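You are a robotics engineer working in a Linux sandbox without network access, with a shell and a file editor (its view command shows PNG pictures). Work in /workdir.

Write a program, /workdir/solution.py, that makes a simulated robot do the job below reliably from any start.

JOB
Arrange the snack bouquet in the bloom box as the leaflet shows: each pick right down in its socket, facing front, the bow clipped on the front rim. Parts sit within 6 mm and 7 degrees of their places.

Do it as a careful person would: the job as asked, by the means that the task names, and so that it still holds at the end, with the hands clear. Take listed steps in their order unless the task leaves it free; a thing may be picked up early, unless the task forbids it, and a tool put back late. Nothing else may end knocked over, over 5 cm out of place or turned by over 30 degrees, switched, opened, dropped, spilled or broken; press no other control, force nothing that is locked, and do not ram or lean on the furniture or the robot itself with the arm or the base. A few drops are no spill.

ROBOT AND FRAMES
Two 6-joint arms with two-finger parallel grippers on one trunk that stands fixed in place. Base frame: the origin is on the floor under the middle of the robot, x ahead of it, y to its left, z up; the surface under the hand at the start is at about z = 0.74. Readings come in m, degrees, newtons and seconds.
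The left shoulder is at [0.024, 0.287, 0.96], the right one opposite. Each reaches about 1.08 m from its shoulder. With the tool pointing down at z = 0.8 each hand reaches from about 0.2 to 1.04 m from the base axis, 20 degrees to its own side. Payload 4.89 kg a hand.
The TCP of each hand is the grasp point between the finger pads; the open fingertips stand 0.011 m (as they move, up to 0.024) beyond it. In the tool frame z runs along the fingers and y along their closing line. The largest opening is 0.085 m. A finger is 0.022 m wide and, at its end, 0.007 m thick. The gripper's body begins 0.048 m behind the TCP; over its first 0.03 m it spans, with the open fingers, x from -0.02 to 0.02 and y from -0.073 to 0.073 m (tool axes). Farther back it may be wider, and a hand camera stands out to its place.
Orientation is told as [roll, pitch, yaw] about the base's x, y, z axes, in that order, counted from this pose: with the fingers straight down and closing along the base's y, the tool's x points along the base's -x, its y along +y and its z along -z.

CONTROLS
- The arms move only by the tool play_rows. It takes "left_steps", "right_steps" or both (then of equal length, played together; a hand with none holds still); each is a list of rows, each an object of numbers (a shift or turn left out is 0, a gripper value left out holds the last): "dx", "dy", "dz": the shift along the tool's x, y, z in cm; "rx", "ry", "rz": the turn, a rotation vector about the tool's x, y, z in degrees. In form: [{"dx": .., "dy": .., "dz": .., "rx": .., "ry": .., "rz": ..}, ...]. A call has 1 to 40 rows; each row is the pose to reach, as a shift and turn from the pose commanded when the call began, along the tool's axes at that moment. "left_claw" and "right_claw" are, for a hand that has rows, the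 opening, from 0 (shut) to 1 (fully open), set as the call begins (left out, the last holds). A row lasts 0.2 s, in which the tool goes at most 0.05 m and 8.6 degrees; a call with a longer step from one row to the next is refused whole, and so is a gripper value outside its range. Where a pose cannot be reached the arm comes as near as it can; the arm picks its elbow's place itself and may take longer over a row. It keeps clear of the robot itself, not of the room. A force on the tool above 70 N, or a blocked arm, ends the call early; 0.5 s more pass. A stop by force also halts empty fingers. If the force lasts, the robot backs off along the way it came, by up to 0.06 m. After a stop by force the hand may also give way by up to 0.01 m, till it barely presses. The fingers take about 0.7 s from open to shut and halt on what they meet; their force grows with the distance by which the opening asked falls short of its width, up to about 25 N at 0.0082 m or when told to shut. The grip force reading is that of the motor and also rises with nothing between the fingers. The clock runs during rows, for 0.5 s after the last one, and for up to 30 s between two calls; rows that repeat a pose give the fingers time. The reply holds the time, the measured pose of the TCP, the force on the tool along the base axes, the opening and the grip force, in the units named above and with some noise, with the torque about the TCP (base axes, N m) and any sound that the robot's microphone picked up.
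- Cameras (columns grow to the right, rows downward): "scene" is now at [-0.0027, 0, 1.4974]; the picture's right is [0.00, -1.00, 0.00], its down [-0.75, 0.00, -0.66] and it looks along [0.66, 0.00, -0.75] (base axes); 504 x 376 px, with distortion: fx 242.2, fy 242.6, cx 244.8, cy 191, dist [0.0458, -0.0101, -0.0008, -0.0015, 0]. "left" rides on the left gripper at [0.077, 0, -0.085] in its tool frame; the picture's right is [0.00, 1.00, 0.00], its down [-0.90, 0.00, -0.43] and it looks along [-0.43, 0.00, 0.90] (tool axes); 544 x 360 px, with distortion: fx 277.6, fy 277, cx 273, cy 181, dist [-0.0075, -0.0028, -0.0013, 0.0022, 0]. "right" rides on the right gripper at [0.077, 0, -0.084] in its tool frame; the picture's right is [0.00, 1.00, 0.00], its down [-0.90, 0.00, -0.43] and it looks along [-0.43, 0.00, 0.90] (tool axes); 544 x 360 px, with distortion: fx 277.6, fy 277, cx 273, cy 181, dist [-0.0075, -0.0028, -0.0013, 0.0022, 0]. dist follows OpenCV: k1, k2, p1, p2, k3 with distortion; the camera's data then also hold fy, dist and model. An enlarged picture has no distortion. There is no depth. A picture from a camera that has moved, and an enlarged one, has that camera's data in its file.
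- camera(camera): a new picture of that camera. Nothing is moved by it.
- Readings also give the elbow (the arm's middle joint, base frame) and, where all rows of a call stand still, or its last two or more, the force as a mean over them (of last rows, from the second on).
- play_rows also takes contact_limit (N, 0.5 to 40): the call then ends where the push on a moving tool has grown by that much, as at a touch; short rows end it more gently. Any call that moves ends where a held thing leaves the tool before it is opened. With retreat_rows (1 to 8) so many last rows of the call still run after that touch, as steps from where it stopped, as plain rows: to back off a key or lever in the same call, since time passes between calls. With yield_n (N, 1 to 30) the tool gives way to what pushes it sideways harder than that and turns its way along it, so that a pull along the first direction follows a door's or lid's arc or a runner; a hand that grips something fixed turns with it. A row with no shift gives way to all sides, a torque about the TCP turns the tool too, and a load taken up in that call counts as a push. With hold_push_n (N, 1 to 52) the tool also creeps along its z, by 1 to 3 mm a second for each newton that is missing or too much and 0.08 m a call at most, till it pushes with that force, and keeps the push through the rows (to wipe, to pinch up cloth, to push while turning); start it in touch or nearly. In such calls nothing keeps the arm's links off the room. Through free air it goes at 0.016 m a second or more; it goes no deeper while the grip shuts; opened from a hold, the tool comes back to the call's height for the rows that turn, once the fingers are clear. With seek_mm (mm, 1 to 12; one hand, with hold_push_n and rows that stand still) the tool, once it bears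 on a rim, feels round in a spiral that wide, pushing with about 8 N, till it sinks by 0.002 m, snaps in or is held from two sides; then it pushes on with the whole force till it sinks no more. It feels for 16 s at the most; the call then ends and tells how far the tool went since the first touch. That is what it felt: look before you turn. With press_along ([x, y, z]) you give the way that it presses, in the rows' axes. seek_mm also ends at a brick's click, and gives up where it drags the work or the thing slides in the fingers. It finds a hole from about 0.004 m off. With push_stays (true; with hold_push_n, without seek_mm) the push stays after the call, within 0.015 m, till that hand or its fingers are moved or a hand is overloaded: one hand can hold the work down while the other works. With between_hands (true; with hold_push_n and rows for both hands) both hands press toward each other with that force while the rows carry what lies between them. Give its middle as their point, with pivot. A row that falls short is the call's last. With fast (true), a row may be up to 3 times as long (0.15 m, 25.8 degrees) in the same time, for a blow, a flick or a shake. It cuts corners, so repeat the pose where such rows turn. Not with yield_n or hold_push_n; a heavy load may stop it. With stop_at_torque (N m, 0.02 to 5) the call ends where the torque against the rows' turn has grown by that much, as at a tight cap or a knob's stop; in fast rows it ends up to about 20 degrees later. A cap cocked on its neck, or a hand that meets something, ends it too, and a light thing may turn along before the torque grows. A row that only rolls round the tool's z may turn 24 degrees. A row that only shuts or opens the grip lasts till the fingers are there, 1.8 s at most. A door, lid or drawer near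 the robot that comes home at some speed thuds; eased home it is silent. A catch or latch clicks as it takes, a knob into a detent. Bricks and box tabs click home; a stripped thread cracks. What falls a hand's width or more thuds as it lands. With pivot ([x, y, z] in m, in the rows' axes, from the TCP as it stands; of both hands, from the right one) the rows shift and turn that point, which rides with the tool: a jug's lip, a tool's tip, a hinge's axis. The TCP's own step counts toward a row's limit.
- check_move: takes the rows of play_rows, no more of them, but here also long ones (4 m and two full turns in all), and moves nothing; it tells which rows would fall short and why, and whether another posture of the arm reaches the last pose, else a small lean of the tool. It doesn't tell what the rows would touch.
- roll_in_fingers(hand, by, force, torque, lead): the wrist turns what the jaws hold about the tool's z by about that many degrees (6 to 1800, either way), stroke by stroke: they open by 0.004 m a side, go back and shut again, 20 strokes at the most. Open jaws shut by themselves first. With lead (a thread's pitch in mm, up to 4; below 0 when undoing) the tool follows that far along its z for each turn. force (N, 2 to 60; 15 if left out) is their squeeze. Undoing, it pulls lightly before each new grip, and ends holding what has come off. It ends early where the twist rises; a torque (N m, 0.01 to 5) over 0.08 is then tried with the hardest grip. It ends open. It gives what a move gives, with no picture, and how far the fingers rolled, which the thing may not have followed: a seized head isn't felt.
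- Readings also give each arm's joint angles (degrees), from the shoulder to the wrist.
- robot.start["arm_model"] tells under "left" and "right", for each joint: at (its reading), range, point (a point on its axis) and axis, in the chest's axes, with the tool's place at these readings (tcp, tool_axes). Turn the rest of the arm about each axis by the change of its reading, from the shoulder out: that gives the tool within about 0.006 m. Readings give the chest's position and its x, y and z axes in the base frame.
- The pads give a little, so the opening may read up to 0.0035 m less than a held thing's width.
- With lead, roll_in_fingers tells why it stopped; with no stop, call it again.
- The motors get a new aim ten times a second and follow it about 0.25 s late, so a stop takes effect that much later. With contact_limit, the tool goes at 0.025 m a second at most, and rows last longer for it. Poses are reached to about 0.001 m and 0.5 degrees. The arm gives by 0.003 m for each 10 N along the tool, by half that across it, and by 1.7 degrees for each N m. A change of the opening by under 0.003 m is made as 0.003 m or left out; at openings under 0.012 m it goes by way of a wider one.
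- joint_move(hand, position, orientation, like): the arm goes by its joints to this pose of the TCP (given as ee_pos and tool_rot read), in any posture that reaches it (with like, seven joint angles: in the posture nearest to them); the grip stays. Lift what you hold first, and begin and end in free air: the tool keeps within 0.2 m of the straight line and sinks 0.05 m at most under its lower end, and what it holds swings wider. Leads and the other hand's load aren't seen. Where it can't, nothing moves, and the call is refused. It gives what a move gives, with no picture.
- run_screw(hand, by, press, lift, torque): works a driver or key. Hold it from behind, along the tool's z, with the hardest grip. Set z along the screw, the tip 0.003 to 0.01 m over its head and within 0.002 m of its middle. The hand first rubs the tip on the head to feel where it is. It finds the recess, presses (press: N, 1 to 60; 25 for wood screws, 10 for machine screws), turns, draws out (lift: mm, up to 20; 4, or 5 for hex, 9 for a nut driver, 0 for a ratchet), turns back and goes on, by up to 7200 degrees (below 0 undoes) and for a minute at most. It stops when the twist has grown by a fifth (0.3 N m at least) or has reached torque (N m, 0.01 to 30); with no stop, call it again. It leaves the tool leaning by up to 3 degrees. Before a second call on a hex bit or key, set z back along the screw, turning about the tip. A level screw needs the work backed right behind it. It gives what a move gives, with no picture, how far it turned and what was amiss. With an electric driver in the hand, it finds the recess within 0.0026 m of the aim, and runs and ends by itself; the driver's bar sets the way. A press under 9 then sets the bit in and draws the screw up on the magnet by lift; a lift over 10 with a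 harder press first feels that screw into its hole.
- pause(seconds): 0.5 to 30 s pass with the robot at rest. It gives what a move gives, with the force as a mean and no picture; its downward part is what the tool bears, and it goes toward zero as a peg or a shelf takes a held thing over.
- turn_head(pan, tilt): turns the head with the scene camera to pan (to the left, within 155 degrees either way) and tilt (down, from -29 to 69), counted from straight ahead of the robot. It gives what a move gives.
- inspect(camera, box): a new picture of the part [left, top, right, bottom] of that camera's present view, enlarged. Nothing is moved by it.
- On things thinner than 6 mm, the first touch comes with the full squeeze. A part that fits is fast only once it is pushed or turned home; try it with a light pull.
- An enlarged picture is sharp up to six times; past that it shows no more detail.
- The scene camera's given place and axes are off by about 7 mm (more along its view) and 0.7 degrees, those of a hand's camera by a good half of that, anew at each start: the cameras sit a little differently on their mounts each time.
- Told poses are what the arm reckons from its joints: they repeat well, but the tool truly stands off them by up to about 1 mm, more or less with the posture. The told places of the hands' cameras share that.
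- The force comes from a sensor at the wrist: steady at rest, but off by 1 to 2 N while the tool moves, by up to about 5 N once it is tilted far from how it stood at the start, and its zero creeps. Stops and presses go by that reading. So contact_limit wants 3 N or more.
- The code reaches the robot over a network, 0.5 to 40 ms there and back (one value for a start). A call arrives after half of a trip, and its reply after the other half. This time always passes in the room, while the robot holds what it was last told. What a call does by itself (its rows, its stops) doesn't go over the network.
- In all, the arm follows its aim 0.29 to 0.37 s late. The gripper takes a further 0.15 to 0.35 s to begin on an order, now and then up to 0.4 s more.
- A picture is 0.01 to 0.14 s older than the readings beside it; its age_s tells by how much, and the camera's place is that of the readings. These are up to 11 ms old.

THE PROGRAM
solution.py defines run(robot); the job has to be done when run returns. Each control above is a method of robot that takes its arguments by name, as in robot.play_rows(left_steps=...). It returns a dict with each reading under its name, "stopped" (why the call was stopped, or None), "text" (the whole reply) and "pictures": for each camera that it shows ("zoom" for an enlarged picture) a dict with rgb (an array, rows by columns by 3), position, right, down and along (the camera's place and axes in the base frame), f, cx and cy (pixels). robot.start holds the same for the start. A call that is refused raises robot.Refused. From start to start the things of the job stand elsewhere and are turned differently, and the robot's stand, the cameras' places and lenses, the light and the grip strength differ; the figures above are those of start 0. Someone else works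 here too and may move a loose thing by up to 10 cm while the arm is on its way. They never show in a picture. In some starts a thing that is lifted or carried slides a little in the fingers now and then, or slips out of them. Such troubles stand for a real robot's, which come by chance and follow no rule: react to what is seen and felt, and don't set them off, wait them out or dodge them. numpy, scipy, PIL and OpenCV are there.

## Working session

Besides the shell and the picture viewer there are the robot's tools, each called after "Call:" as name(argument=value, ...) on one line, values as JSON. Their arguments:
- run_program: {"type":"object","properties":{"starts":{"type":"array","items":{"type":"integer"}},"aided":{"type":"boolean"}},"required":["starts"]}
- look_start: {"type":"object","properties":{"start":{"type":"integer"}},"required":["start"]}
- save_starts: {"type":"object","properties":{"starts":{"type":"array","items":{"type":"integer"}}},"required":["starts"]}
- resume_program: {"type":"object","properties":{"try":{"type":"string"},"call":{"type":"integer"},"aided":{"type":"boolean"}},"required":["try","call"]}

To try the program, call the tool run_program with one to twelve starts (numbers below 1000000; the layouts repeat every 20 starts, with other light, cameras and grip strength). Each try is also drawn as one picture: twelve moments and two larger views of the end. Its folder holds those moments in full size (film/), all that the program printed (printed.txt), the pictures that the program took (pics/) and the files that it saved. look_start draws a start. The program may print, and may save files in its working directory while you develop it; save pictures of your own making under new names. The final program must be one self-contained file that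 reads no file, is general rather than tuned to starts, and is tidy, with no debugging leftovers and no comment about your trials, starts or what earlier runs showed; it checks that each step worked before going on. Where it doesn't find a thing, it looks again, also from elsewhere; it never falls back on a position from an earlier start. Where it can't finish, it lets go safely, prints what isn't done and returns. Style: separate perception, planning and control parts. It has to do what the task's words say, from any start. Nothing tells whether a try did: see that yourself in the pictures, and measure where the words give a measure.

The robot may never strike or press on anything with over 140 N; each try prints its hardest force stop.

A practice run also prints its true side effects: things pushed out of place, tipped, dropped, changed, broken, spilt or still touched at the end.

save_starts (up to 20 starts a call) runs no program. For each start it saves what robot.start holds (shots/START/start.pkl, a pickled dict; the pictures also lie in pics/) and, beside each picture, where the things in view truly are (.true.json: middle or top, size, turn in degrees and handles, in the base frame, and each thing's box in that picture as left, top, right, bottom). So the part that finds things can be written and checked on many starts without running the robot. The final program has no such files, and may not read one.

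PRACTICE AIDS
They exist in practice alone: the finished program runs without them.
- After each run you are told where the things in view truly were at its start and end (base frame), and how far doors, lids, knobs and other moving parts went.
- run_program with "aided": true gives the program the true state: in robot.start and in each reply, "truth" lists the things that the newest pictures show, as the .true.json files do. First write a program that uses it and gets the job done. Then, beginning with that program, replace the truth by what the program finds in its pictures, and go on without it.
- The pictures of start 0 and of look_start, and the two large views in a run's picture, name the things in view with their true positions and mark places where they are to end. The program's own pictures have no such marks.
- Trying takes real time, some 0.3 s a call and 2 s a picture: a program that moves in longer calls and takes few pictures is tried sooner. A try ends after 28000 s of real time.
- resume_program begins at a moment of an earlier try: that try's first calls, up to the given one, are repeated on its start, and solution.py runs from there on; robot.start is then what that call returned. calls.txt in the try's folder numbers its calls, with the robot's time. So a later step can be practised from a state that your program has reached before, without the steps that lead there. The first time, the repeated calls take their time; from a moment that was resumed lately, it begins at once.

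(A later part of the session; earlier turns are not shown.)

```bash
cd /workdir; cat src/40_planning.py
```

```text
# ======================================================================================
# Planning
# ======================================================================================

UP = np.array([0, 0, 1.0])
TABLETOP = block((0, 1500), 1500, (640, 740))
TRUNK = block((-250, 130), 330, (700, 1100)) + block((-120, 70), 110, (1100, 1600))
LIFT = 0.048  # how far off a grasp begins
BEFORE_PRESS = np.array([0, -0.018, 0.022])  # how far off the press on the bow begins, in the box's frame
MOST_SKEW = 11  # of the bow in the fingers
DETOUR = 50  # the cost of having to lay a part down on its way and grip it anew
LEVERS = np.radians([0.8, 0.8, 0.7, 0.5, 0.5, 0.15])  # about how far a degree of each joint moves things


class Trouble(Exception):
    """A step could not be done as planned."""


class NoWay(Trouble):
    """No plan was found, and trying again from the same state will not find one."""


class World:
    """All that is known of the table."""

    def __init__(self, hands):
        self.hands, self.box, self.racks, self.parts = hands, None, [], []
        self.clutter = block((450, 1500), 1500, (740, 1010))
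        self.bare = []     # places on the table
        self.missing = []  # parts, at the places where they were last

    def other(self, hand):
        return self.hands[hand is self.hands[0]]

    def stands(self):
        return [self.box] + self.racks if self.box else []

    def load(self, carrier):
        return [part for part in self.parts if part.carrier is carrier]

    def waiting(self, kind):
        return [part for part in self.parts if part.model is kind and not part.home]

    def open_sockets(self):
        """The empty sockets of the box and the racks, as (stand, pose on it)."""
        sockets = [(self.box, seat) for seat in SOCKETS]
        sockets += [(rack, seat) for rack, (_, seats) in zip(self.racks, RACKS) for kind, seat in seats if kind is not BOW]
        return [(stand, seat) for stand, seat in sockets if all(apart(seat, part.local)[0] > 0.017 for part in self.load(stand))]

    def cargo(self, carrier):
        """Solids of a carrier's load, in its own frame."""
        return join(part.model.solids.at(part.local) for part in self.load(carrier))

    def things(self, *without):
        """Solids of the things and arms, but for those named and what these carry."""
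        things = [thing for thing in self.stands() + self.parts if thing.carrier not in without]
        return join(each.solids() for each in things + self.hands if each not in without)

    def stands_at(self, part):
        """Those of the box and the racks that a part is in, or lies close to."""
        points = apply(part.pose, np.vstack([part.model.foot, part.model.head]))
        return [stand for stand in self.stands() if stand.solids().distance(points).min() < 0.015]

    def stray(self, hand, q):
        """How far each posture takes a hand's load from the middle of the work toward the table's edges."""
        far = np.zeros(len(q))
        for part in self.load(hand):
            places = [*self.bare, *(stand.pose[:3, 3] for stand in self.stands())]
            hull = cv2.convexHull(np.float32(places)[:, :2].copy())
            heads = apply(hand.arm.tool(q) @ part.local, part.model.head).mean(1)
            far += [max(-cv2.pointPolygonTest(hull, head[:2], True), 0) for head in heads]
        return far

    def mover(self, hand, gap, *without, load=Solids(), other=None):
        """A hand's arm among the things on the table and the solids of the other arm, which is at rest if none are given."""
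        other = self.other(hand).solids(self.other(hand).home) if other is None else other
        fixed = self.things(*self.hands, *without) + other + self.clutter + TABLETOP + TRUNK
        return Mover(hand.arm, gripper(gap) + load, fixed)

    def carrier(self, hand):
        """The mover for a hand with what it holds, once the other arm is at rest."""
        return self.mover(hand, hand.gap, load=self.cargo(hand))

    def as_it_is(self, hand):
        """The mover for a hand with what it holds, with the other arm where it is now."""
        other = self.other(hand)
        return self.mover(hand, hand.gap, load=self.cargo(hand), other=other.solids() + self.cargo(other).at(other.pose))


def travel(a, b):
    """About how far an arm moves between postures."""
    return np.linalg.norm((a - b) * LEVERS, axis=-1)


class Mover:
    """An arm with its tool among solids that stand still."""

    def __init__(self, arm, tool, fixed):
        self.arm, self.fixed = arm, fixed
        self.body = arm.links[1:] + tool
        self.frame = np.minimum(np.arange(1, len(self.body) + 1), 4)

    def room(self, q, limit):
        poses = self.arm.frames(q)[:, self.frame] @ self.body.poses
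        return np.concatenate([gaps(part, self.body.halves, self.fixed, limit)
                               for part in np.array_split(poses, 1 + len(poses) // 40)])

    def strain(self, tools, least, ample=0.02):
        """How awkward each series of tool poses is; inf if out of reach, or with less room than the least."""
        q = self.arm.joints(tools)
        fine = self.arm.allows(q).all(1)
        cost = np.full(len(tools), np.inf)
        if fine.any():
            q, tools = q[fine], tools[fine]
            room = self.room(q.reshape(-1, 6), ample).reshape(q.shape[:2]).min(1)
            awkward = 2 * (1 + tools[..., 2, 2]) + ramp(q[..., 2], 40, 14) ** 2 + ramp(np.abs(q[..., 5]), 150, 170) / 2
            cramped = 3 * (1 - room / ample) ** 2 + 5 * ramp(room, 0.0015, 0.0005) + 15 * ramp(room, 0.0005, -0.004)
            cost[fine] = np.where(room < np.broadcast_to(least, len(fine))[fine], np.inf, cramped + awkward.max(1))
        return cost

    def stopovers(self, start, goal, count):
        """Postures to try between two tool poses: next to either of them, and anywhere between."""
        tools = []
        for T in (start, goal):
            ways = np.vstack([np.zeros(3), T[:3, 0], -T[:3, 0], T[:3, 1], -T[:3, 1], (-1, 0, 0)]) * (1, 1, 0)
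            tools += [pose(way * far + UP * high) @ T for way in ways for far in (0.05, 0.12) for high in (0.02, 0.1, 0.2)]
            tools += [T @ shift(z=-back) for back in (0.04, 0.1)] + [pose(UP * 0.28) @ T]
        q = self.arm.joints(np.array([start, goal]))
        blends = self.arm.tool(q[0] + RANDOM.uniform(-0.1, 1.1, (count, 6)) * (q[1] - q[0]))
        blends[:, :3, 3] += RANDOM.uniform((-0.2, -0.15, -0.03), (0.04, 0.15, 0.28), (count, 3))
        shaken = np.array([start, goal]) @ twist(RANDOM.normal(size=(count // 2, 2, 6)) * spread_of(0.025, 6) - np.eye(6)[2] * 0.05)
        q = self.arm.joints(np.concatenate([tools, blends, *shaken]))
        return q[self.arm.allows(q)]

    def route(self, start, goal, slope, count, trail, toll):
        """Postures from one tool pose to another. The room asked for grows with the distance from both."""
        ends = np.array([start, goal])
        nodes = self.arm.joints(ends)
        if not np.isfinite(nodes).all():
            return None
        spare = self.room(nodes, 0.03)
        if spare[1] < -0.004:
            return None

        def clear(q):
            far = np.linalg.norm(self.arm.tool(q)[:, None, :3, 3] - ends[:, :3, 3], axis=2)
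            return self.room(q, 0.03) > np.minimum(spare + slope * far, 0.012 + 0.12 * slope).min(1) - 0.002

        def snag(a, b, spacing):
            q = np.linspace(a, b, int(travel(a, b) / spacing) + 4)
            q = q[~clear(q)]
            return q[len(q) // 2] if len(q) else None

        if snag(*nodes, 0.008) is None:
            return nodes
        more = np.unique(np.vstack([self.stopovers(start, goal, count), *trail]), axis=0)
        nodes = np.vstack([nodes, more[clear(more)]])
        return shortest_way(nodes, toll(nodes), snag, 2 * count)


def shortest_way(nodes, tolls, snag, tries):
    """Postures from the first node to the second, or None. Legs are tested as needed; those near a snag get dearer."""
    lengths = travel(nodes[:, None], nodes) + 1e-9
    cost, proven = lengths ** 1.2 + 0.06 + tolls, set()
    for _ in range(tries):
        total, after = dijkstra(cost, indices=1, return_predecessors=True)
        if np.isinf(total[0]):
            break
        path = [0]
        while path[-1] != 1:
            path.append(after[path[-1]])
        for spacing, (a, b) in itertools.product((0.05, 0.008), zip(path, path[1:])):
            where = None if (spacing, a, b) in proven else snag(nodes[a], nodes[b], spacing)
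            if where is not None:
                break
            proven.add((spacing, a, b))
        else:
            return nodes[path]
        squares = travel(nodes, where) ** 2
        along = (squares[:, None] - squares) / (2 * lengths) + lengths / 2
        beside = squares[:, None] - along ** 2 + (along - np.clip(along, 0, lengths)) ** 2
        cost += 0.25 / (1 + beside / 0.05 ** 2) ** 2
        cost[a, b] = cost[b, a] = np.inf
    return None


def plan_route(world, hand, tool, efforts):
    """Postures that take the hand to a pose with as much room as can be had, or None."""
    mover = world.as_it_is(hand)
    routes = (mover.route(hand.pose, tool, slope, count, hand.trail[-12:], lambda q: 4 * world.stray(hand, q))
              for slope, count in efforts)
    return next((route for route in routes if route is not None), None)


def plan_exit(world, hand, liked):
    """The end of the straight way on which a hand and its load get into the open most freely, by choice the liked one."""
    ways = (turn("z", np.arange(0, 360, 30))[:, None] @ turn("y", np.array([20, 40, 60, 80])))[..., :3, 2].reshape(-1, 3)
    ways = np.vstack([liked, UP, ways, *(np.outer((-1, 1), part.pose[:3, 2]) for part in world.load(hand))])
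    lengths = np.arange(1, 21) * LIFT / 8
    tools = placed((ways[:, None] * lengths[:, None]).reshape(-1, 3), hand.pose[None])
    q = hand.arm.joints(tools)
    room = np.where(hand.arm.allows(q), world.as_it_is(hand).room(np.nan_to_num(q), 0.025), -1).reshape(len(ways), -1)
    cost = (np.cumsum((np.maximum(0.002 - room, 0) / 0.004) ** 2, 1) + 8 * ramp(room, 0.025, 0) + 15 * lengths
            - (ways @ liked)[:, None] + np.where(lengths < LIFT - MM, np.inf, 0))
    return tools[cost.argmin()]


def way_out(kind, place):
    """The direction in which a part is taken up from a place."""
    return UP if kind is BOW else place[:3, 2]


def backed_off(tools, up, distance):
    """Tool poses drawn back from a part: as nearly along up as the pads can slide."""
    closing = tools[..., :3, 1]
    away = tools.copy()
    away[..., :3, 3] += distance * unit(up - (closing @ up)[..., None] * closing)
    return away


def sights(target, headings, tilts, distances):
    """Tool poses whose camera has the target in the part of its picture that the fingers leave free."""
    aim = np.radians(17)
    aims = CAMERA[:3, 3] + np.outer(distances, (-np.sin(aim), 0, np.cos(aim)))
    turns = turn("z", headings)[:, None] @ turn("y", np.degrees(aim) - np.array(tilts)) @ DOWN
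    return (pose(target) @ turns[:, :, None] @ placed(-aims)).reshape(-1, 4, 4)


def outlooks(mover, points, screen, tilts, distances):
    """Tool poses from which the camera sees the points past the screen, the camera's places, and what each costs."""
    tools = sights(points.mean(0), np.arange(0, 360, 15), tilts, distances)
    cost = mover.strain(tools[:, None], 0.02, 0.04) / 2
    eyes = (tools @ CAMERA)[:, :3, 3]
    for k in np.flatnonzero(np.isfinite(cost)):
        hidden = screen.hide(eyes[k], points).mean()
        cost[k] += 6 * hidden if hidden < 0.8 else np.inf
    fine = np.isfinite(cost)
    return tools[fine], eyes[fine], cost[fine]


def viewpoints(mover, points, screen, count, tilts, distances):
    """Tool poses for seeing the points from different sides, as near the first tilt as can be."""
    tools, eyes, cost = outlooks(mover, points, screen, tilts, distances)
    cost += np.abs(np.degrees(np.arccos(unit(eyes - points.mean(0))[:, 2])) - tilts[0]) / 25
    bearings, chosen = unit((eyes - points.mean(0))[:, :2]), []
    while len(chosen) < count and np.isfinite(cost).any():
        k = cost.argmin()
        chosen.append(tools[k])
        alike = bearings @ bearings[k]
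        cost += np.where(alike > 0.9, np.inf, 1.5 * alike)
    return sorted(chosen, key=lambda T: mover.arm.joints(T)[5])


def above(world, hand, tool, stand):
    """The tool pose raised until the hand and its load are over a stand and its load, and the camera sees the stand.

    The bow goes on in front of the picks, and need not be lifted over them.
    """
    body, load = gripper(hand.gap) + world.cargo(hand), world.cargo(stand).at(stand.pose)
    under = stand.solids() if any(part.model is BOW for part in world.load(hand)) else stand.solids() + load
    rise = max(under.corners()[:, 2].max() + 0.02 - body.at(tool).corners()[:, 2].min(), 0)
    steps = spots(np.arange(-120, 121, 40), np.arange(-120, 121, 40), np.linspace(0, rise / MM, 6))
    tools, points = placed(steps, tool[None]), apply(stand.pose, stand.model.pattern[0][2])
    cost = (world.carrier(hand).strain(tools[:, None], 0.005) + 20 * (rise - steps[:, 2]) + 8 * np.linalg.norm(steps[:, :2], axis=1)
            + 20 * world.stray(hand, np.nan_to_num(hand.arm.joints(tools))))
    best = np.inf, tool
    for k in np.argsort(cost):
        if cost[k] < best[0]:
            camera = tools[k] @ CAMERA
            local = apply(inv(camera), points)
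            seen = (np.abs(local[:, :2]) < local[:, 2:] * (0.9, 0.6)).all(1) & ~(body.at(tools[k]) + load).hide(camera[:3, 3], points)
            best = min(best, (cost[k] + 8 * ramp(seen.mean(), 0.4, 0), tools[k]), key=lambda option: option[0])
    return best[1]


def top_grips(kind):
    """Tool poses in a part's frame that take it from above, and how little each is liked."""
    if kind is BOW:  # across its loops, with the fingers in front of the box's wall; a skew grip won't push it on
        options = [(turn("y", roll) @ turn("x", lean) @ shift(y=-0.011) @ turn("z", 90),
                    ((lean - 25) / 30) ** 2 + abs(roll) / 4 + 9 * (abs(roll) > MOST_SKEW))
                   for lean in range(0, 57, 7) for roll in range(-18, 19, 6)]
    else:
        options = [(turn("y", lean) @ shift(z=-0.0125), (lean / 36) ** 2) for lean in range(-42, 43, 7)]
    grips = [pose(kind.hold) @ T @ turn("z", side) @ DOWN @ shift(z=-fingertip(kind.thickness))
             for T, _ in options for side in (0, 180)]
    return np.array(grips), np.repeat([cost for _, cost in options], 2)


def strain_at(world, hand, part, place, grips):
    """The strain of taking the part up from a place, or of setting it there, with each grip."""
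    mover = world.mover(hand, part.model.opening, part, load=jaws(part.model.opening))
    tools = np.stack([backed_off(place @ grips, way_out(part.model, place), d) for d in np.linspace(0, LIFT, 5)], 1)
    return mover.strain(tools, -0.003, 0.012)


def box_grips(world, hand, part, seat):
    """The grips from above, and the cost of setting the part in its seat with each."""
    grips, dislike = top_grips(part.model)
    return grips, dislike + strain_at(world, hand, part, world.box.pose @ seat, grips)


def plan_fetch(world, part, seat):
    """The cost, the hand and the grip from above that take a part from where it is to its seat in the box."""
    grips, _ = top_grips(part.model)
    setting = np.array([box_grips(world, hand, part, seat)[1] for hand in world.hands])
    costs = (np.minimum(setting, setting.min() + DETOUR) + part.misses * RANDOM.random(len(grips))
             + [strain_at(world, hand, part, part.pose, grips) + 2 * np.linalg.norm((hand.arm.base - part.pose)[:2, 3])
                for hand in world.hands])
    side, k = np.unravel_index(costs.argmin(), costs.shape)
    return costs.min(), world.hands[side], grips[k]


def gauge_views(world, hand, kind, tool, place):
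    """The cost of two poses from which the other hand's camera sees a part that the hand holds at a place, and the poses.

    They look across its foot, about at right angles to each other: aslant at a pick, along the slot of the bow.
    """
    helper, holder, points = world.other(hand), hand.solids(tool), apply(place, kind.foot)
    mover = world.mover(helper, helper.gap, other=holder + kind.solids.at(place))
    stands = world.things(*world.hands)
    tools, eyes, cost = outlooks(mover, points, holder + stands + kind.solids.only("").at(place), (45, 60), (0.23, 0.27))
    if not len(tools):
        return np.inf, []
    rays, q = unit(apply(inv(place), eyes) - kind.foot.mean(0)), helper.arm.joints(tools)
    bearings = unit(rays[:, :2])
    cost += [stands.hide(eye, 2.5 * points - 1.5 * eye).mean() for eye in eyes]
    cost += 6 * ramp(np.abs(rays[:, 2]), 0.6, 0.95) + 0.2 * travel(q, helper.arm.joints(helper.home))
    first, both = (30 * bearings[:, 1] ** 2, cost) if kind is BOW else (0, cost + 4 * ramp(np.abs(rays[:, 1]), 0.5, 0.15))
    pairs = (first + both)[:, None] + both + 8 * (bearings @ bearings.T) ** 4 + 0.5 * travel(q[:, None], q)
    return pairs.min(), tools[list(np.unravel_index(pairs.argmin(), pairs.shape))]


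def plan_station(world, hand, part, goal):
    """A tool pose over bare table, on the way to the goal, where the other hand can look at the held part."""
    points = np.concatenate([world.bare + UP * height for height in (0.06, 0.1, 0.17)])
    places = placed(points, turn("z", np.arange(0, 360, 30)))
    tools = places @ inv(part.local)
    detour = sum(travel(hand.arm.joints(tools), hand.arm.joints(T)) for T in (hand.pose, goal))
    rank = np.repeat(np.tile(np.arange(len(world.bare)), 3), 12)
    cost = (world.carrier(hand).strain(tools[:, None], 0.025, 0.05) + np.nan_to_num(detour)
            + 0.05 * rank + 8 * places[:, 2, 3])
    totals = {k: cost[k] + gauge_views(world, hand, part.model, tools[k], places[k])[0]
              for k in np.argsort(cost)[:120:4] if np.isfinite(cost[k])}
    if not np.isfinite(min(totals.values(), default=np.inf)):
        raise NoWay(f"no room to look at the {part.model.name} in the hand")
    return tools[min(totals, key=totals.get)]


def plan_laying(world, hand, part):
    """The tool pose that puts a held part on bare table, as low as the hand can get it."""
    body = (gripper(hand.gap + 0.016) + world.cargo(hand)).corners()
    turns = turn("z", np.arange(0, 360, 30))[:, None] @ turn("x", np.arange(-90, 91, 15)) @ pose(-part.model.hold)
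    tools = placed(world.bare[:6], turns.reshape(-1, 4, 4)) @ inv(part.local)
    tools[:, 2, 3] += TABLE - apply(tools, body)[..., 2].min(1)
    heights = apply(tools @ part.local, part.model.head)[..., 2].mean(1) - TABLE
    cost = 40 * heights + 0.1 * np.repeat(np.arange(6), len(tools) // 6)
    for rise, least in ((LIFT, 0.025), (0.012, 0.011)):
        cost += world.carrier(hand).strain((pose(UP * rise) @ tools)[:, None], least, 1.6 * least)
    if np.isinf(cost.min()):
        raise NoWay(f"no room to lay the {part.model.name} down")
    return tools[cost.argmin()]


def straddles_rim(place):
    """Whether the bow, at a place in the box's frame, has only to be pressed down."""
    distance, angle = apart(place @ shift(z=-0.008), RIM)
    across, along = np.abs(place - RIM)[(1, 0), 3]
    return distance < 0.012 and angle < 13 and across < 0.0055 and along < 0.005


def plan_press(world, bow, seat):
    """The hand, and its pose in the box's frame, whose shut fingertips bear on the top of the bow once that is home."""
    box, options = world.box, list(itertools.product(range(14, 64, 7), (0, -12, 12), (0, 90, 180, 270)))
    presses = np.array([seat @ shift(0, -0.005, 0.0007) @ turn("y", roll) @ turn("x", lean)
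                        @ shift(y=0.011 if spin % 180 else 0.007) @ turn("z", spin) @ DOWN @ shift(z=-fingertip(0))
                        for lean, roll, spin in options])
    series = box.pose @ placed(np.outer((0, 0.5, 1), BEFORE_PRESS * UP)) @ presses[:, None]
    picks = join(part.solids() for part in world.load(box) if part is not bow)
    costs = np.array([world.mover(hand, 0, box).strain(series, 0.002)
                      + Mover(hand.arm, gripper(0), picks).strain(series, -0.011, 0.008)
                      + world.mover(hand, 0).strain(box.pose @ pose(BEFORE_PRESS) @ presses[:, None], 0.001, 0.01)
                      + 0.5 * np.nan_to_num(travel(hand.arm.joints(series[:, 0]), hand.arm.joints(hand.pose)))
                      + [abs(roll) / 12 for _, roll, _ in options] for hand in world.hands])
    if np.isinf(costs.min()):
        raise NoWay("no room to press the bow down")
    side, k = np.unravel_index(costs.argmin(), costs.shape)
    return world.hands[side], presses[k]


def plan_pinch(world, hand, part):
    """Ways to pinch a loose part from above by its stick, head or clip: (cost, grip, width, opening), the best first."""
    kind, along = part.model, part.pose[:3, 2]
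    across = unit(np.cross(UP, along))
    level = pose(part.pose[:3, 3], np.column_stack([along, across, np.cross(along, across)]))
    others = world.things(*world.hands, part) + world.clutter + TRUNK + world.other(hand).solids(world.other(hand).home)
    others, head = others[others.colours != "wood"], part.solids().only("").grown(-0.002)
    ground = (TABLETOP + join(rack.solids().only("wood") for rack in world.racks)).at(shift(z=-0.0045))  # is felt for
    if kind is BOW:
        holds = [(0.018, 0.0, (-0.008, -0.012), (0.004, 0.002), others + head, 0.0)]
    else:
        holds = [(0.008, 0.0, np.arange(0.008, kind.bare - 0.0105, 0.006), np.arange(0.002, 0.0105, 0.002), others + head, 1.0)]
    if kind in (COCONUT, WAFER) and abs(part.pose[2, 0]) < 0.5:
        holds.append((2 * kind.solids.halves[-1, 0], -0.007, kind.bare + np.array([0.02, 0.034]), (0.007, 0.004, 0.002), others, 0.0))
    if kind is not BOW and abs(part.pose[2, 0]) > 0.6:  # on edge, its head can be taken by the faces
        holds.append((kind.thickness, kind.hold[1], np.linspace(kind.bare + 0.015, kind.hold[2], 3),
                      np.array([0.016, 0.01]) - kind.head[:, 0].max(), others, 2.0))
    ways = []
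    for (width, y, heights, depths, fixed, base), spare in itertools.product(holds, (0.014, 0.007)):
        z, depth, lean, tilt, side = np.array(list(itertools.product(
            heights, depths, range(-75, 76, 15), (0, -12, 12, -24, 24), (0, 180)))).T
        tools = (pose(part.pose[:3, 1] * y) @ level @ twist(np.outer(z, np.eye(6)[0]) - np.outer(depth, np.eye(6)[2]))
                 @ turn("x", tilt) @ turn("y", lean) @ turn("z", side) @ DOWN @ shift(z=-fingertip(width)))
        cost = base + np.abs(lean) / 30 + np.abs(tilt) / 8 + 250 * (max(depths) - depth) + 10 * np.abs(z - 0.03) + 0.008 / spare
        cost += part.misses * RANDOM.random(len(cost)) + 3 * (z < 0.01) + 2 * (np.abs(lean) > 45)
        for gap in (width, width + spare):
            cost[np.isinf(Mover(hand.arm, gripper(gap), ground).strain(tools[:, None], 0.0003 + 0.003 * (tilt != 0)))] = np.inf
        tools, cost = tools[np.isfinite(cost)], cost[np.isfinite(cost)]
        series = tools[:, None] @ placed(np.outer((0, -0.01, -0.025, -LIFT), UP))
        cost += Mover(hand.arm, gripper(width + spare) + jaws(width), fixed).strain(series, 0.0005, 0.008)
        ways += [(c, inv(part.pose) @ tool, width, width + spare) for c, tool in zip(cost, tools) if np.isfinite(c)]
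    return sorted(ways, key=lambda way: way[0])


def plan_taking(world, giver, kind, tool, place, grips, costs, room=0.005):
    """The cost and the grip with which the other hand takes a part that the giver holds at a place."""
    taking = world.mover(world.other(giver), kind.opening, other=giver.solids(tool, 0.03))
    tools = np.stack([backed_off(place @ grips, place[:3, 2], d) for d in (0, LIFT / 2, LIFT)], 1)
    total = costs + taking.strain(tools, room, 0.02)
    return total.min(), grips[total.argmin()]


def plan_meeting(world, giver, kind, pinch, grips, costs):
    """Where the giver offers a pinched part to the other hand: the cost and the pick's pose."""
    taker, best = world.other(giver), (np.inf, None)
    turns = turn("z", np.arange(0, 360, 30))[:, None] @ turn("x", np.array([-60, -45, -30, 30, 45, 60])) @ pose(-kind.hold)
    places = placed(np.concatenate([world.bare[:4] + UP * height for height in (0.17, 0.25)]), turns.reshape(-1, 4, 4))
    giving = world.mover(giver, 0.01, load=kind.solids.at(inv(pinch)))
    offer = giving.strain((places @ pinch)[:, None], 0.025, 0.05) + 5 * (places[:, 2, 3] - TABLE)
    lean = 2 * (1 - places[:, 2, 2]) - 1.5 * places[:, 1, 2] * taker.arm.sign
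    for k in np.argsort(offer + lean)[:16]:
        if np.isfinite(offer[k]):
            cost = offer[k] + plan_taking(world, giver, kind, places[k] @ pinch, places[k], grips, costs)[0]
            if cost < best[0] and kind is not BOW:
                cost += gauge_views(world, giver, kind, places[k] @ pinch, places[k])[0] / 2
            if cost < best[0]:
                best = cost, places[k]
    return best


def plan_rescue(world, part, seat):
    """For a lying part: the hand that pinches it for the other one, its grip, the width gripped and the opening; or None."""
    plans = []
    for giver in world.hands:
        grips, costs = box_grips(world, world.other(giver), part, seat)
        for cost, pinch, *gaps_used in plan_pinch(world, giver, part)[:6]:
            meeting = plan_meeting(world, giver, part.model, pinch, grips, costs)[0]
            plans.append((cost + min(meeting, DETOUR), giver, pinch, *gaps_used))
            if np.isfinite(meeting):
                break
    return min(plans, key=lambda plan: plan[0])[1:] if plans else None


def plan_drag(world, part):
    """The hand, the pose where its shut fingertips touch a lying part, and the shift that draws it into the open; or None."""
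    others, body = world.things(*world.hands, part) + world.clutter, part.solids().at(shift(z=0.005))
    head, foot = apply(part.pose, part.model.head).mean(0), apply(part.pose, part.model.foot)
    top = head + UP * (0.05 - 0.05 * min(part.solids().grown(0.002).hits(head + 0.05 * UP, head[None]).min(), 1))
    leans = np.array([turn("y", a) @ turn("x", b) for a, b in ((0, 0), (25, 0), (-25, 0), (0, 25), (0, -25))])
    tools = (pose(top) @ turn("z", np.arange(0, 360, 30))[:, None] @ leans @ DOWN @ shift(z=-fingertip(0))).reshape(-1, 4, 4)
    steps, plans = [], []
    for step in apply(turn("z", np.arange(0, 360, 15)), spots((20, 45, 80), 0, 0)).reshape(-1, 3):
        room = gaps(placed(np.outer(np.linspace(0, 1, 10), step))[:, None] @ body.poses, body.halves, others, 0.01)
        if room.min() > min(room[0], 0) - 0.002:
            openness = sum(min(others.distance(foot + step + UP * height).min() / height, 1) for height in (0.02, 0.07))
            steps.append((6 * np.linalg.norm(head + step - world.bare[0]) - openness + 0.2 * part.misses * RANDOM.random(), step))
    for (cost, step), hand in itertools.product(sorted(steps, key=lambda each: each[0])[:12], world.hands):
        way = placed(np.vstack([UP * 0.03, UP * 0.004 + np.outer(np.linspace(0, 1, 6), step)]))
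        strain = world.mover(hand, 0, part).strain(way @ tools[:, None], 0.002, 0.01)
        plans.append((4 * cost + strain.min(), hand, tools[strain.argmin()], step))
    plans = [plan for plan in plans if np.isfinite(plan[0])]
    return min(plans, key=lambda plan: plan[0])[1:] if plans else None
```

```bash
cd /workdir; sed -n 1,420p src/50_control.py
```

```text
# ======================================================================================
# Control
# ======================================================================================

ROW_KEYS = "dx", "dy", "dz", "rx", "ry", "rz"
TOUCH, FIRM = 4.0, 35.0  # newtons
EMPTY = 0.3 * MM  # shut fingers with nothing between them read less
TRIES = 8
FAINT, PLAIN = 0.025, 0.15  # the likeness of a loose part that is worth a closer look, and of one that leaves no doubt
NUDGES = np.array([(0, 0), (0, 0), (0, 1.5), (0, -1.5), (1.5, 0), (-1.5, 0)]) * MM


class Bump(Trouble):
    """A hand has met something where the way was thought to be free."""


class Eye(Camera):
    """A camera of the robot."""

    def __init__(self, robot, name):
        super().__init__()
        self.robot, self.name = robot, name
        picture = robot.start["pictures"][name]
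        self.f, self.centre = picture["f"], np.array([picture["cx"], picture["cy"]])
        self.size = np.array(picture["rgb"].shape[1::-1])
        self.balanced(picture["rgb"])

    def view(self, directions, known, slack=0.4 * MM):
        """An enlarged picture that takes in the directions, which are given in the camera's frame."""
        pixels = np.clip(self.f * directions[:, :2] / np.maximum(directions[:, 2:], 0.01) + self.centre, 0, self.size)
        size = self.size * np.clip((np.ptp(pixels, axis=0) / self.size).max(), 0.2, 1)
        corner = np.clip((pixels.min(0) + pixels.max(0) - size) / 2, 0, self.size - size)
        reply = self.robot.inspect(camera=self.name, box=[int(round(v)) for v in (*corner, *corner + size)])
        return View(reply["pictures"]["zoom"], self, known, slack)


class Hand:
    """One arm with its gripper and camera."""

    def __init__(self, robot, side):
        self.robot, self.side, self.arm, self.eye = robot, side, Arm(side), Eye(robot, side)
        self.home, self.trail = shift(0.4, 0.62 * self.arm.sign, 1.12) @ DOWN, []
        self.read(robot.start)

    def read(self, reply):
        axes = Rotation.from_euler("xyz", reply[f"{self.side}_tool_rot"], degrees=True).as_matrix()
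        self.pose = pose(reply[f"{self.side}_ee_pos"], axes) @ DOWN
        self.gap = reply[f"{self.side}_finger_gap"]

    def solids(self, tool=None, gap=None):
        tool = self.pose if tool is None else tool
        links = self.arm.links.at(self.arm.frames(np.nan_to_num(self.arm.joints(tool)))[:4])
        return links + gripper(self.gap if gap is None else gap).at(tool)

    def view(self, points, margin, known, slack=0.4 * MM):
        local = apply(inv(self.pose @ CAMERA @ self.eye.mount), points)
        return self.eye.view((local[:, None] + CORNERS * (margin, margin, 0)).reshape(-1, 3), known, slack)

    def play(self, tools, **options):
        """Go through the tool poses, a row for each; True if a touch has ended the move."""
        steps = untwist(inv(self.pose) @ tools) * np.repeat((100, 180 / np.pi), 3)
        rows = [dict(zip(ROW_KEYS, step)) for step in steps.tolist()]
        try:
            reply = self.robot.play_rows(**{f"{self.side}_steps": rows + rows[-1:]}, **options)
        except self.robot.Refused as refusal:
            raise Trouble(str(refusal)) from refusal
        self.read(reply)
        why = reply["stopped"]
        if why and "as much as was asked" not in why:
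            raise Trouble(why) if "left the tool" in why else Bump(why)
        return bool(why)

    def fingers(self, gap):
        self.play(np.repeat(self.pose[None], 3, 0), **{f"{self.side}_claw": min(gap / FULL_GAP, 1.0)})

    def is_empty(self):
        self.fingers(0)
        return self.gap < EMPTY

    def swing(self, q, pace):
        """Go straight in the joints, easing off and on, and never fast downward."""
        start = self.arm.joints(self.pose)
        self.trail.append(start)
        tools = self.arm.tool(np.linspace(start, q, 41))
        length, angle = apart(tools[:-1], tools[1:])
        rows = 40 * max(length.max() / 0.042 / pace, angle.max() / 7.6 / pace, -np.diff(tools[:, 2, 3]).min() / 0.02)
        calls = int(rows // 35) + 1
        speeds = np.convolve(np.ones(int(rows / calls) + 1), np.ones(3))
        for call in range(calls):
            self.play(self.arm.tool(start + np.outer(call + speeds.cumsum() / speeds.sum(), q - start) / calls))

    def line(self, tool):
        self.play(between(self.pose, tool))

    def feel(self, tool, step, force=TOUCH):
        """Go straight and slowly; True if a touch has ended the move."""
        return self.play(between(self.pose, tool, step), contact_limit=force)

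    def pause(self, seconds):
        reply = self.robot.pause(seconds=seconds)
        self.read(reply)
        return reply

    def force(self):
        return np.array(self.pause(1.5)[f"{self.side}_contact_force"])

    def bear_down(self, force, step=(0, 0, 0)):
        """Press straight down from where the tool touches, and keep that up through a level step."""
        way = placed(np.outer(np.clip(np.linspace(-0.4, 1, 32), 0, 1), step), self.pose[None])
        self.play(way, hold_push_n=force, press_along=(-self.pose[2, :3]).tolist())

    def is_caught(self, free):
        """Whether what is held resists a light pull; free is the force on it in free air."""
        slack = 0
        while slack < 4:
            push = (self.force() - free) @ UP
            if push < -1.5:
                return True
            slack += 1 if push < 1 else 0.3
            self.line(pose(UP * (1 + max(push, 0) / 4) * MM) @ self.pose)
        return False

    def settle(self, tool):
        """Take out what is left of the error at a pose."""
        for _ in range(2):
            distance, angle = apart(self.pose, tool)
            if distance > 0.3 * MM or angle > 0.12:
                self.line(tool)


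class Job:
    def __init__(self, robot):
        self.robot, self.head = robot, Eye(robot, "scene")
        self.hands = [Hand(robot, "left"), Hand(robot, "right")]
        self.world = World(self.hands)
        self.surfaces = []

    # ---- moving ----

    def move(self, hand, tool, first=True):
        """Take the hand to a pose, round all that is known; out of a tight spot it first feels its way."""
        for force in (6, 10):
            if self.world.as_it_is(hand).room(hand.arm.joints(hand.pose[None]), 0)[0] < -0.003:
                self.ease_out(hand, UP, force)
        for _ in range(2):
            for q in self.find_way(hand, tool, first)[1:]:
                hand.swing(q, 0.8 if self.world.load(hand) else 1.0)
            if apart(hand.pose, tool)[0] < 0.005:
                return
        raise Bump(f"the {hand.side} hand did not get where it was sent")

    def find_way(self, hand, tool, first):
        """The postures on a free way to a pose; for a hand that goes first, the other one makes way if it has to."""
        world, other = self.world, self.world.other(hand)
        route = plan_route(world, hand, tool, [(0.15, 120), (0.1, 300)])
        if route is None and first and not world.load(other):
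            with contextlib.suppress(NoWay):
                self.move(other, other.home, first=False)
        if route is None:
            route = plan_route(world, hand, tool, [(0.1, 300), (0.05, 400), (0.0, 400)])
        if route is None:
            raise NoWay(f"no free way for the {hand.side} hand")
        return route

    def ease_out(self, hand, liked, force):
        hand.feel(plan_exit(self.world, hand, liked), 3.5 * MM, force)

    def rest(self, hand):
        if apart(hand.pose, hand.home)[0] > 0.01:
            self.move(hand, hand.home)

    def make_way_for(self, hand):
        other = self.world.other(hand)
        if not self.world.load(other):
            self.rest(other)

    def open_to(self, hand, gap):
        """Set the opening of an empty hand, where its fingers have room for that."""
        if abs(gap - hand.gap) > 0.002:
            mover = self.world.mover(hand, gap, load=jaws(max(gap, hand.gap)))
            if mover.room(hand.arm.joints(hand.pose[None]), 0.01)[0] < 0.004:
                self.rest(hand)
            hand.fingers(gap)

    def arms(self):
        return join(hand.solids() for hand in self.hands).grown(0.0015)

    def nearest_hand(self, place):
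        free = [hand for hand in self.hands if not self.world.load(hand)]
        return min(free, key=lambda hand: np.linalg.norm(hand.arm.base[:2, 3] - place[:2]))

    # ---- looking ----

    def look_round(self, hand, points, margin, known, count, tilts, distances, screen=Solids()):
        """Pictures of the points from several sides, past the screen and what is known to stand round them."""
        world = self.world
        self.make_way_for(hand)
        self.open_to(hand, FULL_GAP)
        views = []
        for tool in viewpoints(world.as_it_is(hand), points, known + screen + world.clutter, count, tilts, distances):
            self.move(hand, tool)
            views.append(hand.view(points, margin, known + self.arms()))
        if len(views) < 2:
            raise NoWay("no place to look from")
        return views

    def overview(self, pan, tilt):
        self.robot.turn_head(pan=pan, tilt=tilt)
        return self.head.view(CORNERS[1::2] * (0.6, 0.4, 1), self.arms())

    def find_stands(self):
        """Where the box and the racks stand, roughly."""
        world, places = self.world, on_table(np.arange(0.3, 1.1, 0.008), np.arange(-0.7, 0.7, 0.008))
        stands = [Thing(BOX, np.eye(4))] + [Thing(model, np.eye(4)) for model, _ in RACKS]
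        parts = [Thing(kind, seat, rack) for rack, (_, seats) in zip(stands[1:], RACKS) for kind, seat in seats]
        wanted = list(stands)
        for pan, tilt in ((0, 50), (22, 50), (-22, 50), (0, 40), (0, 62)):
            view = self.overview(pan, tilt)
            for stand in list(wanted):
                stand.local, score = find_stand([view], stand.model, [p for p in parts if p.carrier is stand], places)
                if score > 0.1:
                    wanted.remove(stand)
            if not wanted:
                world.box, world.racks, world.parts = stands[0], stands[1:], parts
                return
        raise Trouble(f"the {wanted[0].model.name} is not to be seen")

    def find_room(self):
        self.world.bare = bare_places(self.overview(0, 60), self.world.things(*self.hands))

    def scan(self, rack):
        """Three pictures a little apart, for what else stands round the rack and the box."""
        hand, behind = self.nearest_hand(rack.pose[:3, 3]), rack.pose[:3, 1]
        target = (rack.pose + self.world.box.pose)[:3, 3] / 2 + 0.1 * behind + 0.12 * UP
        heading = np.degrees(np.arctan2(behind[1], behind[0]))
        tools = sights(target, heading + np.array([0, -20, 20]), (45, 35), (0.5, 0.56))
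        tools = tools[:, None] @ CAMERA @ placed(np.array([(0, 0, 0), (0.04, 0, 0), (0, -0.04, 0)])) @ inv(CAMERA)
        cost = self.world.carrier(hand).strain(tools, 0.02, 0.04) + 0.1 * np.arange(len(tools))
        views = []
        for tool in tools[cost.argmin()]:
            self.move(hand, tool)
            views.append(hand.eye.view(CORNERS[1::2], self.arms()))
        self.surfaces.append((views[0], surface_points(views)))
        self.rest(hand)

    def map_clutter(self, tolerance):
        points = np.concatenate([apply(view.pose, local) for view, local in self.surfaces])
        points = points[points[:, 2] > TABLE + 0.035]
        beside = self.world.things(*self.hands).distance(points * (1, 1, 0) + UP * TABLE) > tolerance
        self.world.clutter = columns_under(points[beside])

    def calibrate(self, hand):
        """How the hand's camera sits on its mount, and where the box stands, from all round the box."""
        box = self.world.box
        for _ in range(2):
            views = self.look_round(hand, apply(box.pose, ring(95, 56, 60)), 0.03,
                                    self.world.things(box, *self.hands), 6, (10, 25, 40), (0.24, 0.3, 0.36))
            guess, _ = find_stand(views, BOX, [], around(box.pose[:3, 3], 0.12, 0.008))
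            found = fit(views, BOX.solids, guess, spread_of(0.01, 3) * LEVEL, 0.008, spread_of(0.005, 0.4))
            box.local = found.pose
            if found.share > 0.55:
                hand.eye.mount = hand.eye.mount @ found.mount
                return
        raise Trouble("the box does not look as it should")

    def examine(self, rack):
        """Where a rack stands, from close by."""
        points = apply(rack.pose, ring(83, 110, 30))
        views = self.look_round(self.nearest_hand(rack.pose[:3, 3]), points, 0.1, Solids(), 3, (25, 40), (0.36, 0.42))
        self.locate(rack, views, 0.04)

    def search_for(self, stand, views, radius):
        heading = np.degrees(np.arctan2(stand.pose[1, 0], stand.pose[0, 0]))
        return find_stand(views, stand.model, self.world.load(stand), around(stand.pose[:3, 3], radius, 0.008),
                          heading + np.arange(-48, 49, 4))

    def locate(self, stand, views, radius):
        """Set the pose of the box or a rack from pictures; with a radius, it is first searched for that far.

        False if the pictures take in too little of it.
        """
        guess = self.search_for(stand, views, radius)[0] if radius else stand.pose
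        solids = stand.model.solids + self.world.cargo(stand).grown(0.002).blank()
        found = fit(views, solids, guess, spread_of(0.003, 1) * LEVEL, 0.004 if radius else 0.002)
        if found.visible < 40 and not radius:
            return False
        stand.doubted = found.share < 0.4
        if stand.doubted:
            raise Trouble(f"the {stand.model.name} is not where it was")
        stand.local = found.pose
        return True

    def lose(self, part):
        part.pass_to(None)
        self.world.parts.remove(part)
        self.world.missing.append(part)

    def regain(self, kind, place):
        """Enter a missing part at the place where it has been found."""
        world, part = self.world, Thing(kind, place)
        world.missing.remove(min(world.missing, key=lambda lost: (lost.model is not kind, apart(lost.pose, place)[0])))
        world.parts.append(part)
        tops = world.clutter.poses[:, :3, 3] + world.clutter.halves * UP
        world.clutter = world.clutter[part.solids().distance(tops) > 0.02]
        if kind is BOW and straddles_rim(inv(world.box.pose) @ place):
            part.pass_to(world.box)
        return part

    def spot(self, views, kind, place, radius, *without):
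        """The pose and likeness of what looks most like a loose part of the kind near the place."""
        world = self.world
        if kind is BOW:
            found, score = find_on_rim(views, world.box.pose @ RIM)
            if score > 0.17:
                return found, score
        alike = join(part.solids() for part in world.parts if part not in without) + world.things().only("socket", "holder")
        views = [view.masked(alike.grown(0.002)) for view in views]
        return find_bow(views, place, radius) if kind is BOW else find_loose(views, kind, place, radius)

    def survey(self):
        for hand in self.hands:
            self.rest(hand)
        self.find_stands()
        self.find_room()
        self.surfaces = []
        for rack in self.world.racks:
            self.scan(rack)
        self.map_clutter(0.04)
        for hand in self.hands:
            self.calibrate(hand)
        for rack in self.world.racks:
            self.examine(rack)
        self.map_clutter(0.02)

    def find_again(self, stand):
        """Find the box or a rack after it has been moved."""
        for hand in self.hands:
            self.park(hand)
        place = stand.pose[:3, 3]
        view = self.overview(float(np.degrees(np.arctan2(place[1], place[0]))), 50)
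        found, score = self.search_for(stand, [view], 0.15)
        if score > 0.03:
            stand.local = found
        hand = self.nearest_hand(place)
        self.locate(stand, self.look_round(hand, stand.solids().corners(), 0.06, Solids(), 3, (15, 30), (0.42, 0.5)), 0.1)
        self.world.bare = self.world.bare[np.argsort(stand.solids().distance(self.world.bare) < 0.055, kind="stable")]

    def watch(self, hand, stand):
        """Set the pose of the box or a rack from where the hand is; False if too little of it is in sight."""
        known = self.world.things(stand, *self.hands) + self.arms() + self.world.cargo(hand).at(hand.pose).grown(0.003)
        return self.locate(stand, [hand.view(stand.solids().corners(), 0.01, known)], 0)

    def hover(self, hand, tool, stand):
        """Go high over a tool pose, and see from there that the box or the rack is in its place."""
        self.make_way_for(hand)
        self.move(hand, above(self.world, hand, tool, stand))
        if not self.watch(hand, stand):
            self.find_again(stand)
            self.make_way_for(hand)

    def hunt(self, kind):
        """Look for a missing part, where it was last and then all over the table."""
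        world = self.world
        last = [np.array([*part.pose[:2, 3], TABLE]) for part in world.missing[::-1] if part.model is kind]
        last.append(world.box.pose[:3, 3] + 0.04 * UP)
        others = on_table((0.36, 0.56, 0.76), (-0.4, -0.2, 0, 0.2, 0.4))
        for place in last + sorted(others, key=lambda other: np.linalg.norm(other - last[0])):
            with contextlib.suppress(NoWay):
                views = self.look_round(self.nearest_hand(place), place + ring(70, 70, 5), 0.1, Solids(), 3,
                                        (25, 12, 45), (0.34, 0.42), world.things(*self.hands))
                found, score = self.spot(views, kind, place, 0.17)
                found = self.study(kind, found) if score > FAINT else None
                if found is not None:
                    self.regain(kind, found)
                    return
        print(f"The {kind.name} is nowhere to be seen.")

    def recover(self, kind, tip):
        """Find a part that has got away; a pick may have fallen into a socket, and stand there."""
        world = self.world
        near = [Thing(kind, seat, stand) for stand, seat in world.open_sockets()
                if kind is not BOW and np.linalg.norm((stand.pose @ seat)[:2, 3] - tip[:2]) < 0.05]
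        if near:
            points, screen = np.vstack([signs_of(part) for part in near]), world.things(*self.hands)
            views = self.look_round(self.nearest_hand(tip), points, 0.025, Solids(), 3, (35, 50), (0.3, 0.36), screen)
            found = find_standing(views, kind, np.array([part.pose for part in near]), screen)
            if found is not None:
                self.regain(kind, found).pass_to(min(near, key=lambda part: apart(part.pose, found)[0]).carrier)
                return
        self.hunt(kind)

    def study(self, kind, guess, *without):
        """The pose of a loose part from close by, once two looks agree on it; None if it is not there.

        A pick that is mostly hidden is looked at from more sides, and counts only if its edges fit well.
        """
        screen, sides = self.world.things(*without, *self.hands), 3
        for _ in range(4):
            points = apply(guess, np.vstack([kind.foot, kind.head]))
            views = self.look_round(self.nearest_hand(points.mean(0)), points, 0.03, Solids(), sides,
                                    (38, 50, 26, 14), (0.24, 0.3, 0.36), screen)
            found, score = self.spot(views, kind, points.mean(0), 0.08, *without)
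            sure = score > PLAIN
            if kind is not BOW:
                solids = kind.solids + screen.grown(-0.001).at(inv(found)).blank()
                edges = fit(views, solids, found, spread_of(0.003, (4, 4, 3)), 0.003, step=MM)
                found = edges.pose if edges.share > 0.4 else found
                sure |= sides > 3 and score > FAINT and edges.share > 0.72 and edges.visible > 150
            distance, angle = apart(guess, found)
            if sure and distance < 0.02 and angle < 60:
                return found
            if sure:
                guess = found
            elif sides == 3 and score > FAINT / 2:
                sides = 6
            else:
                break
        return None
```

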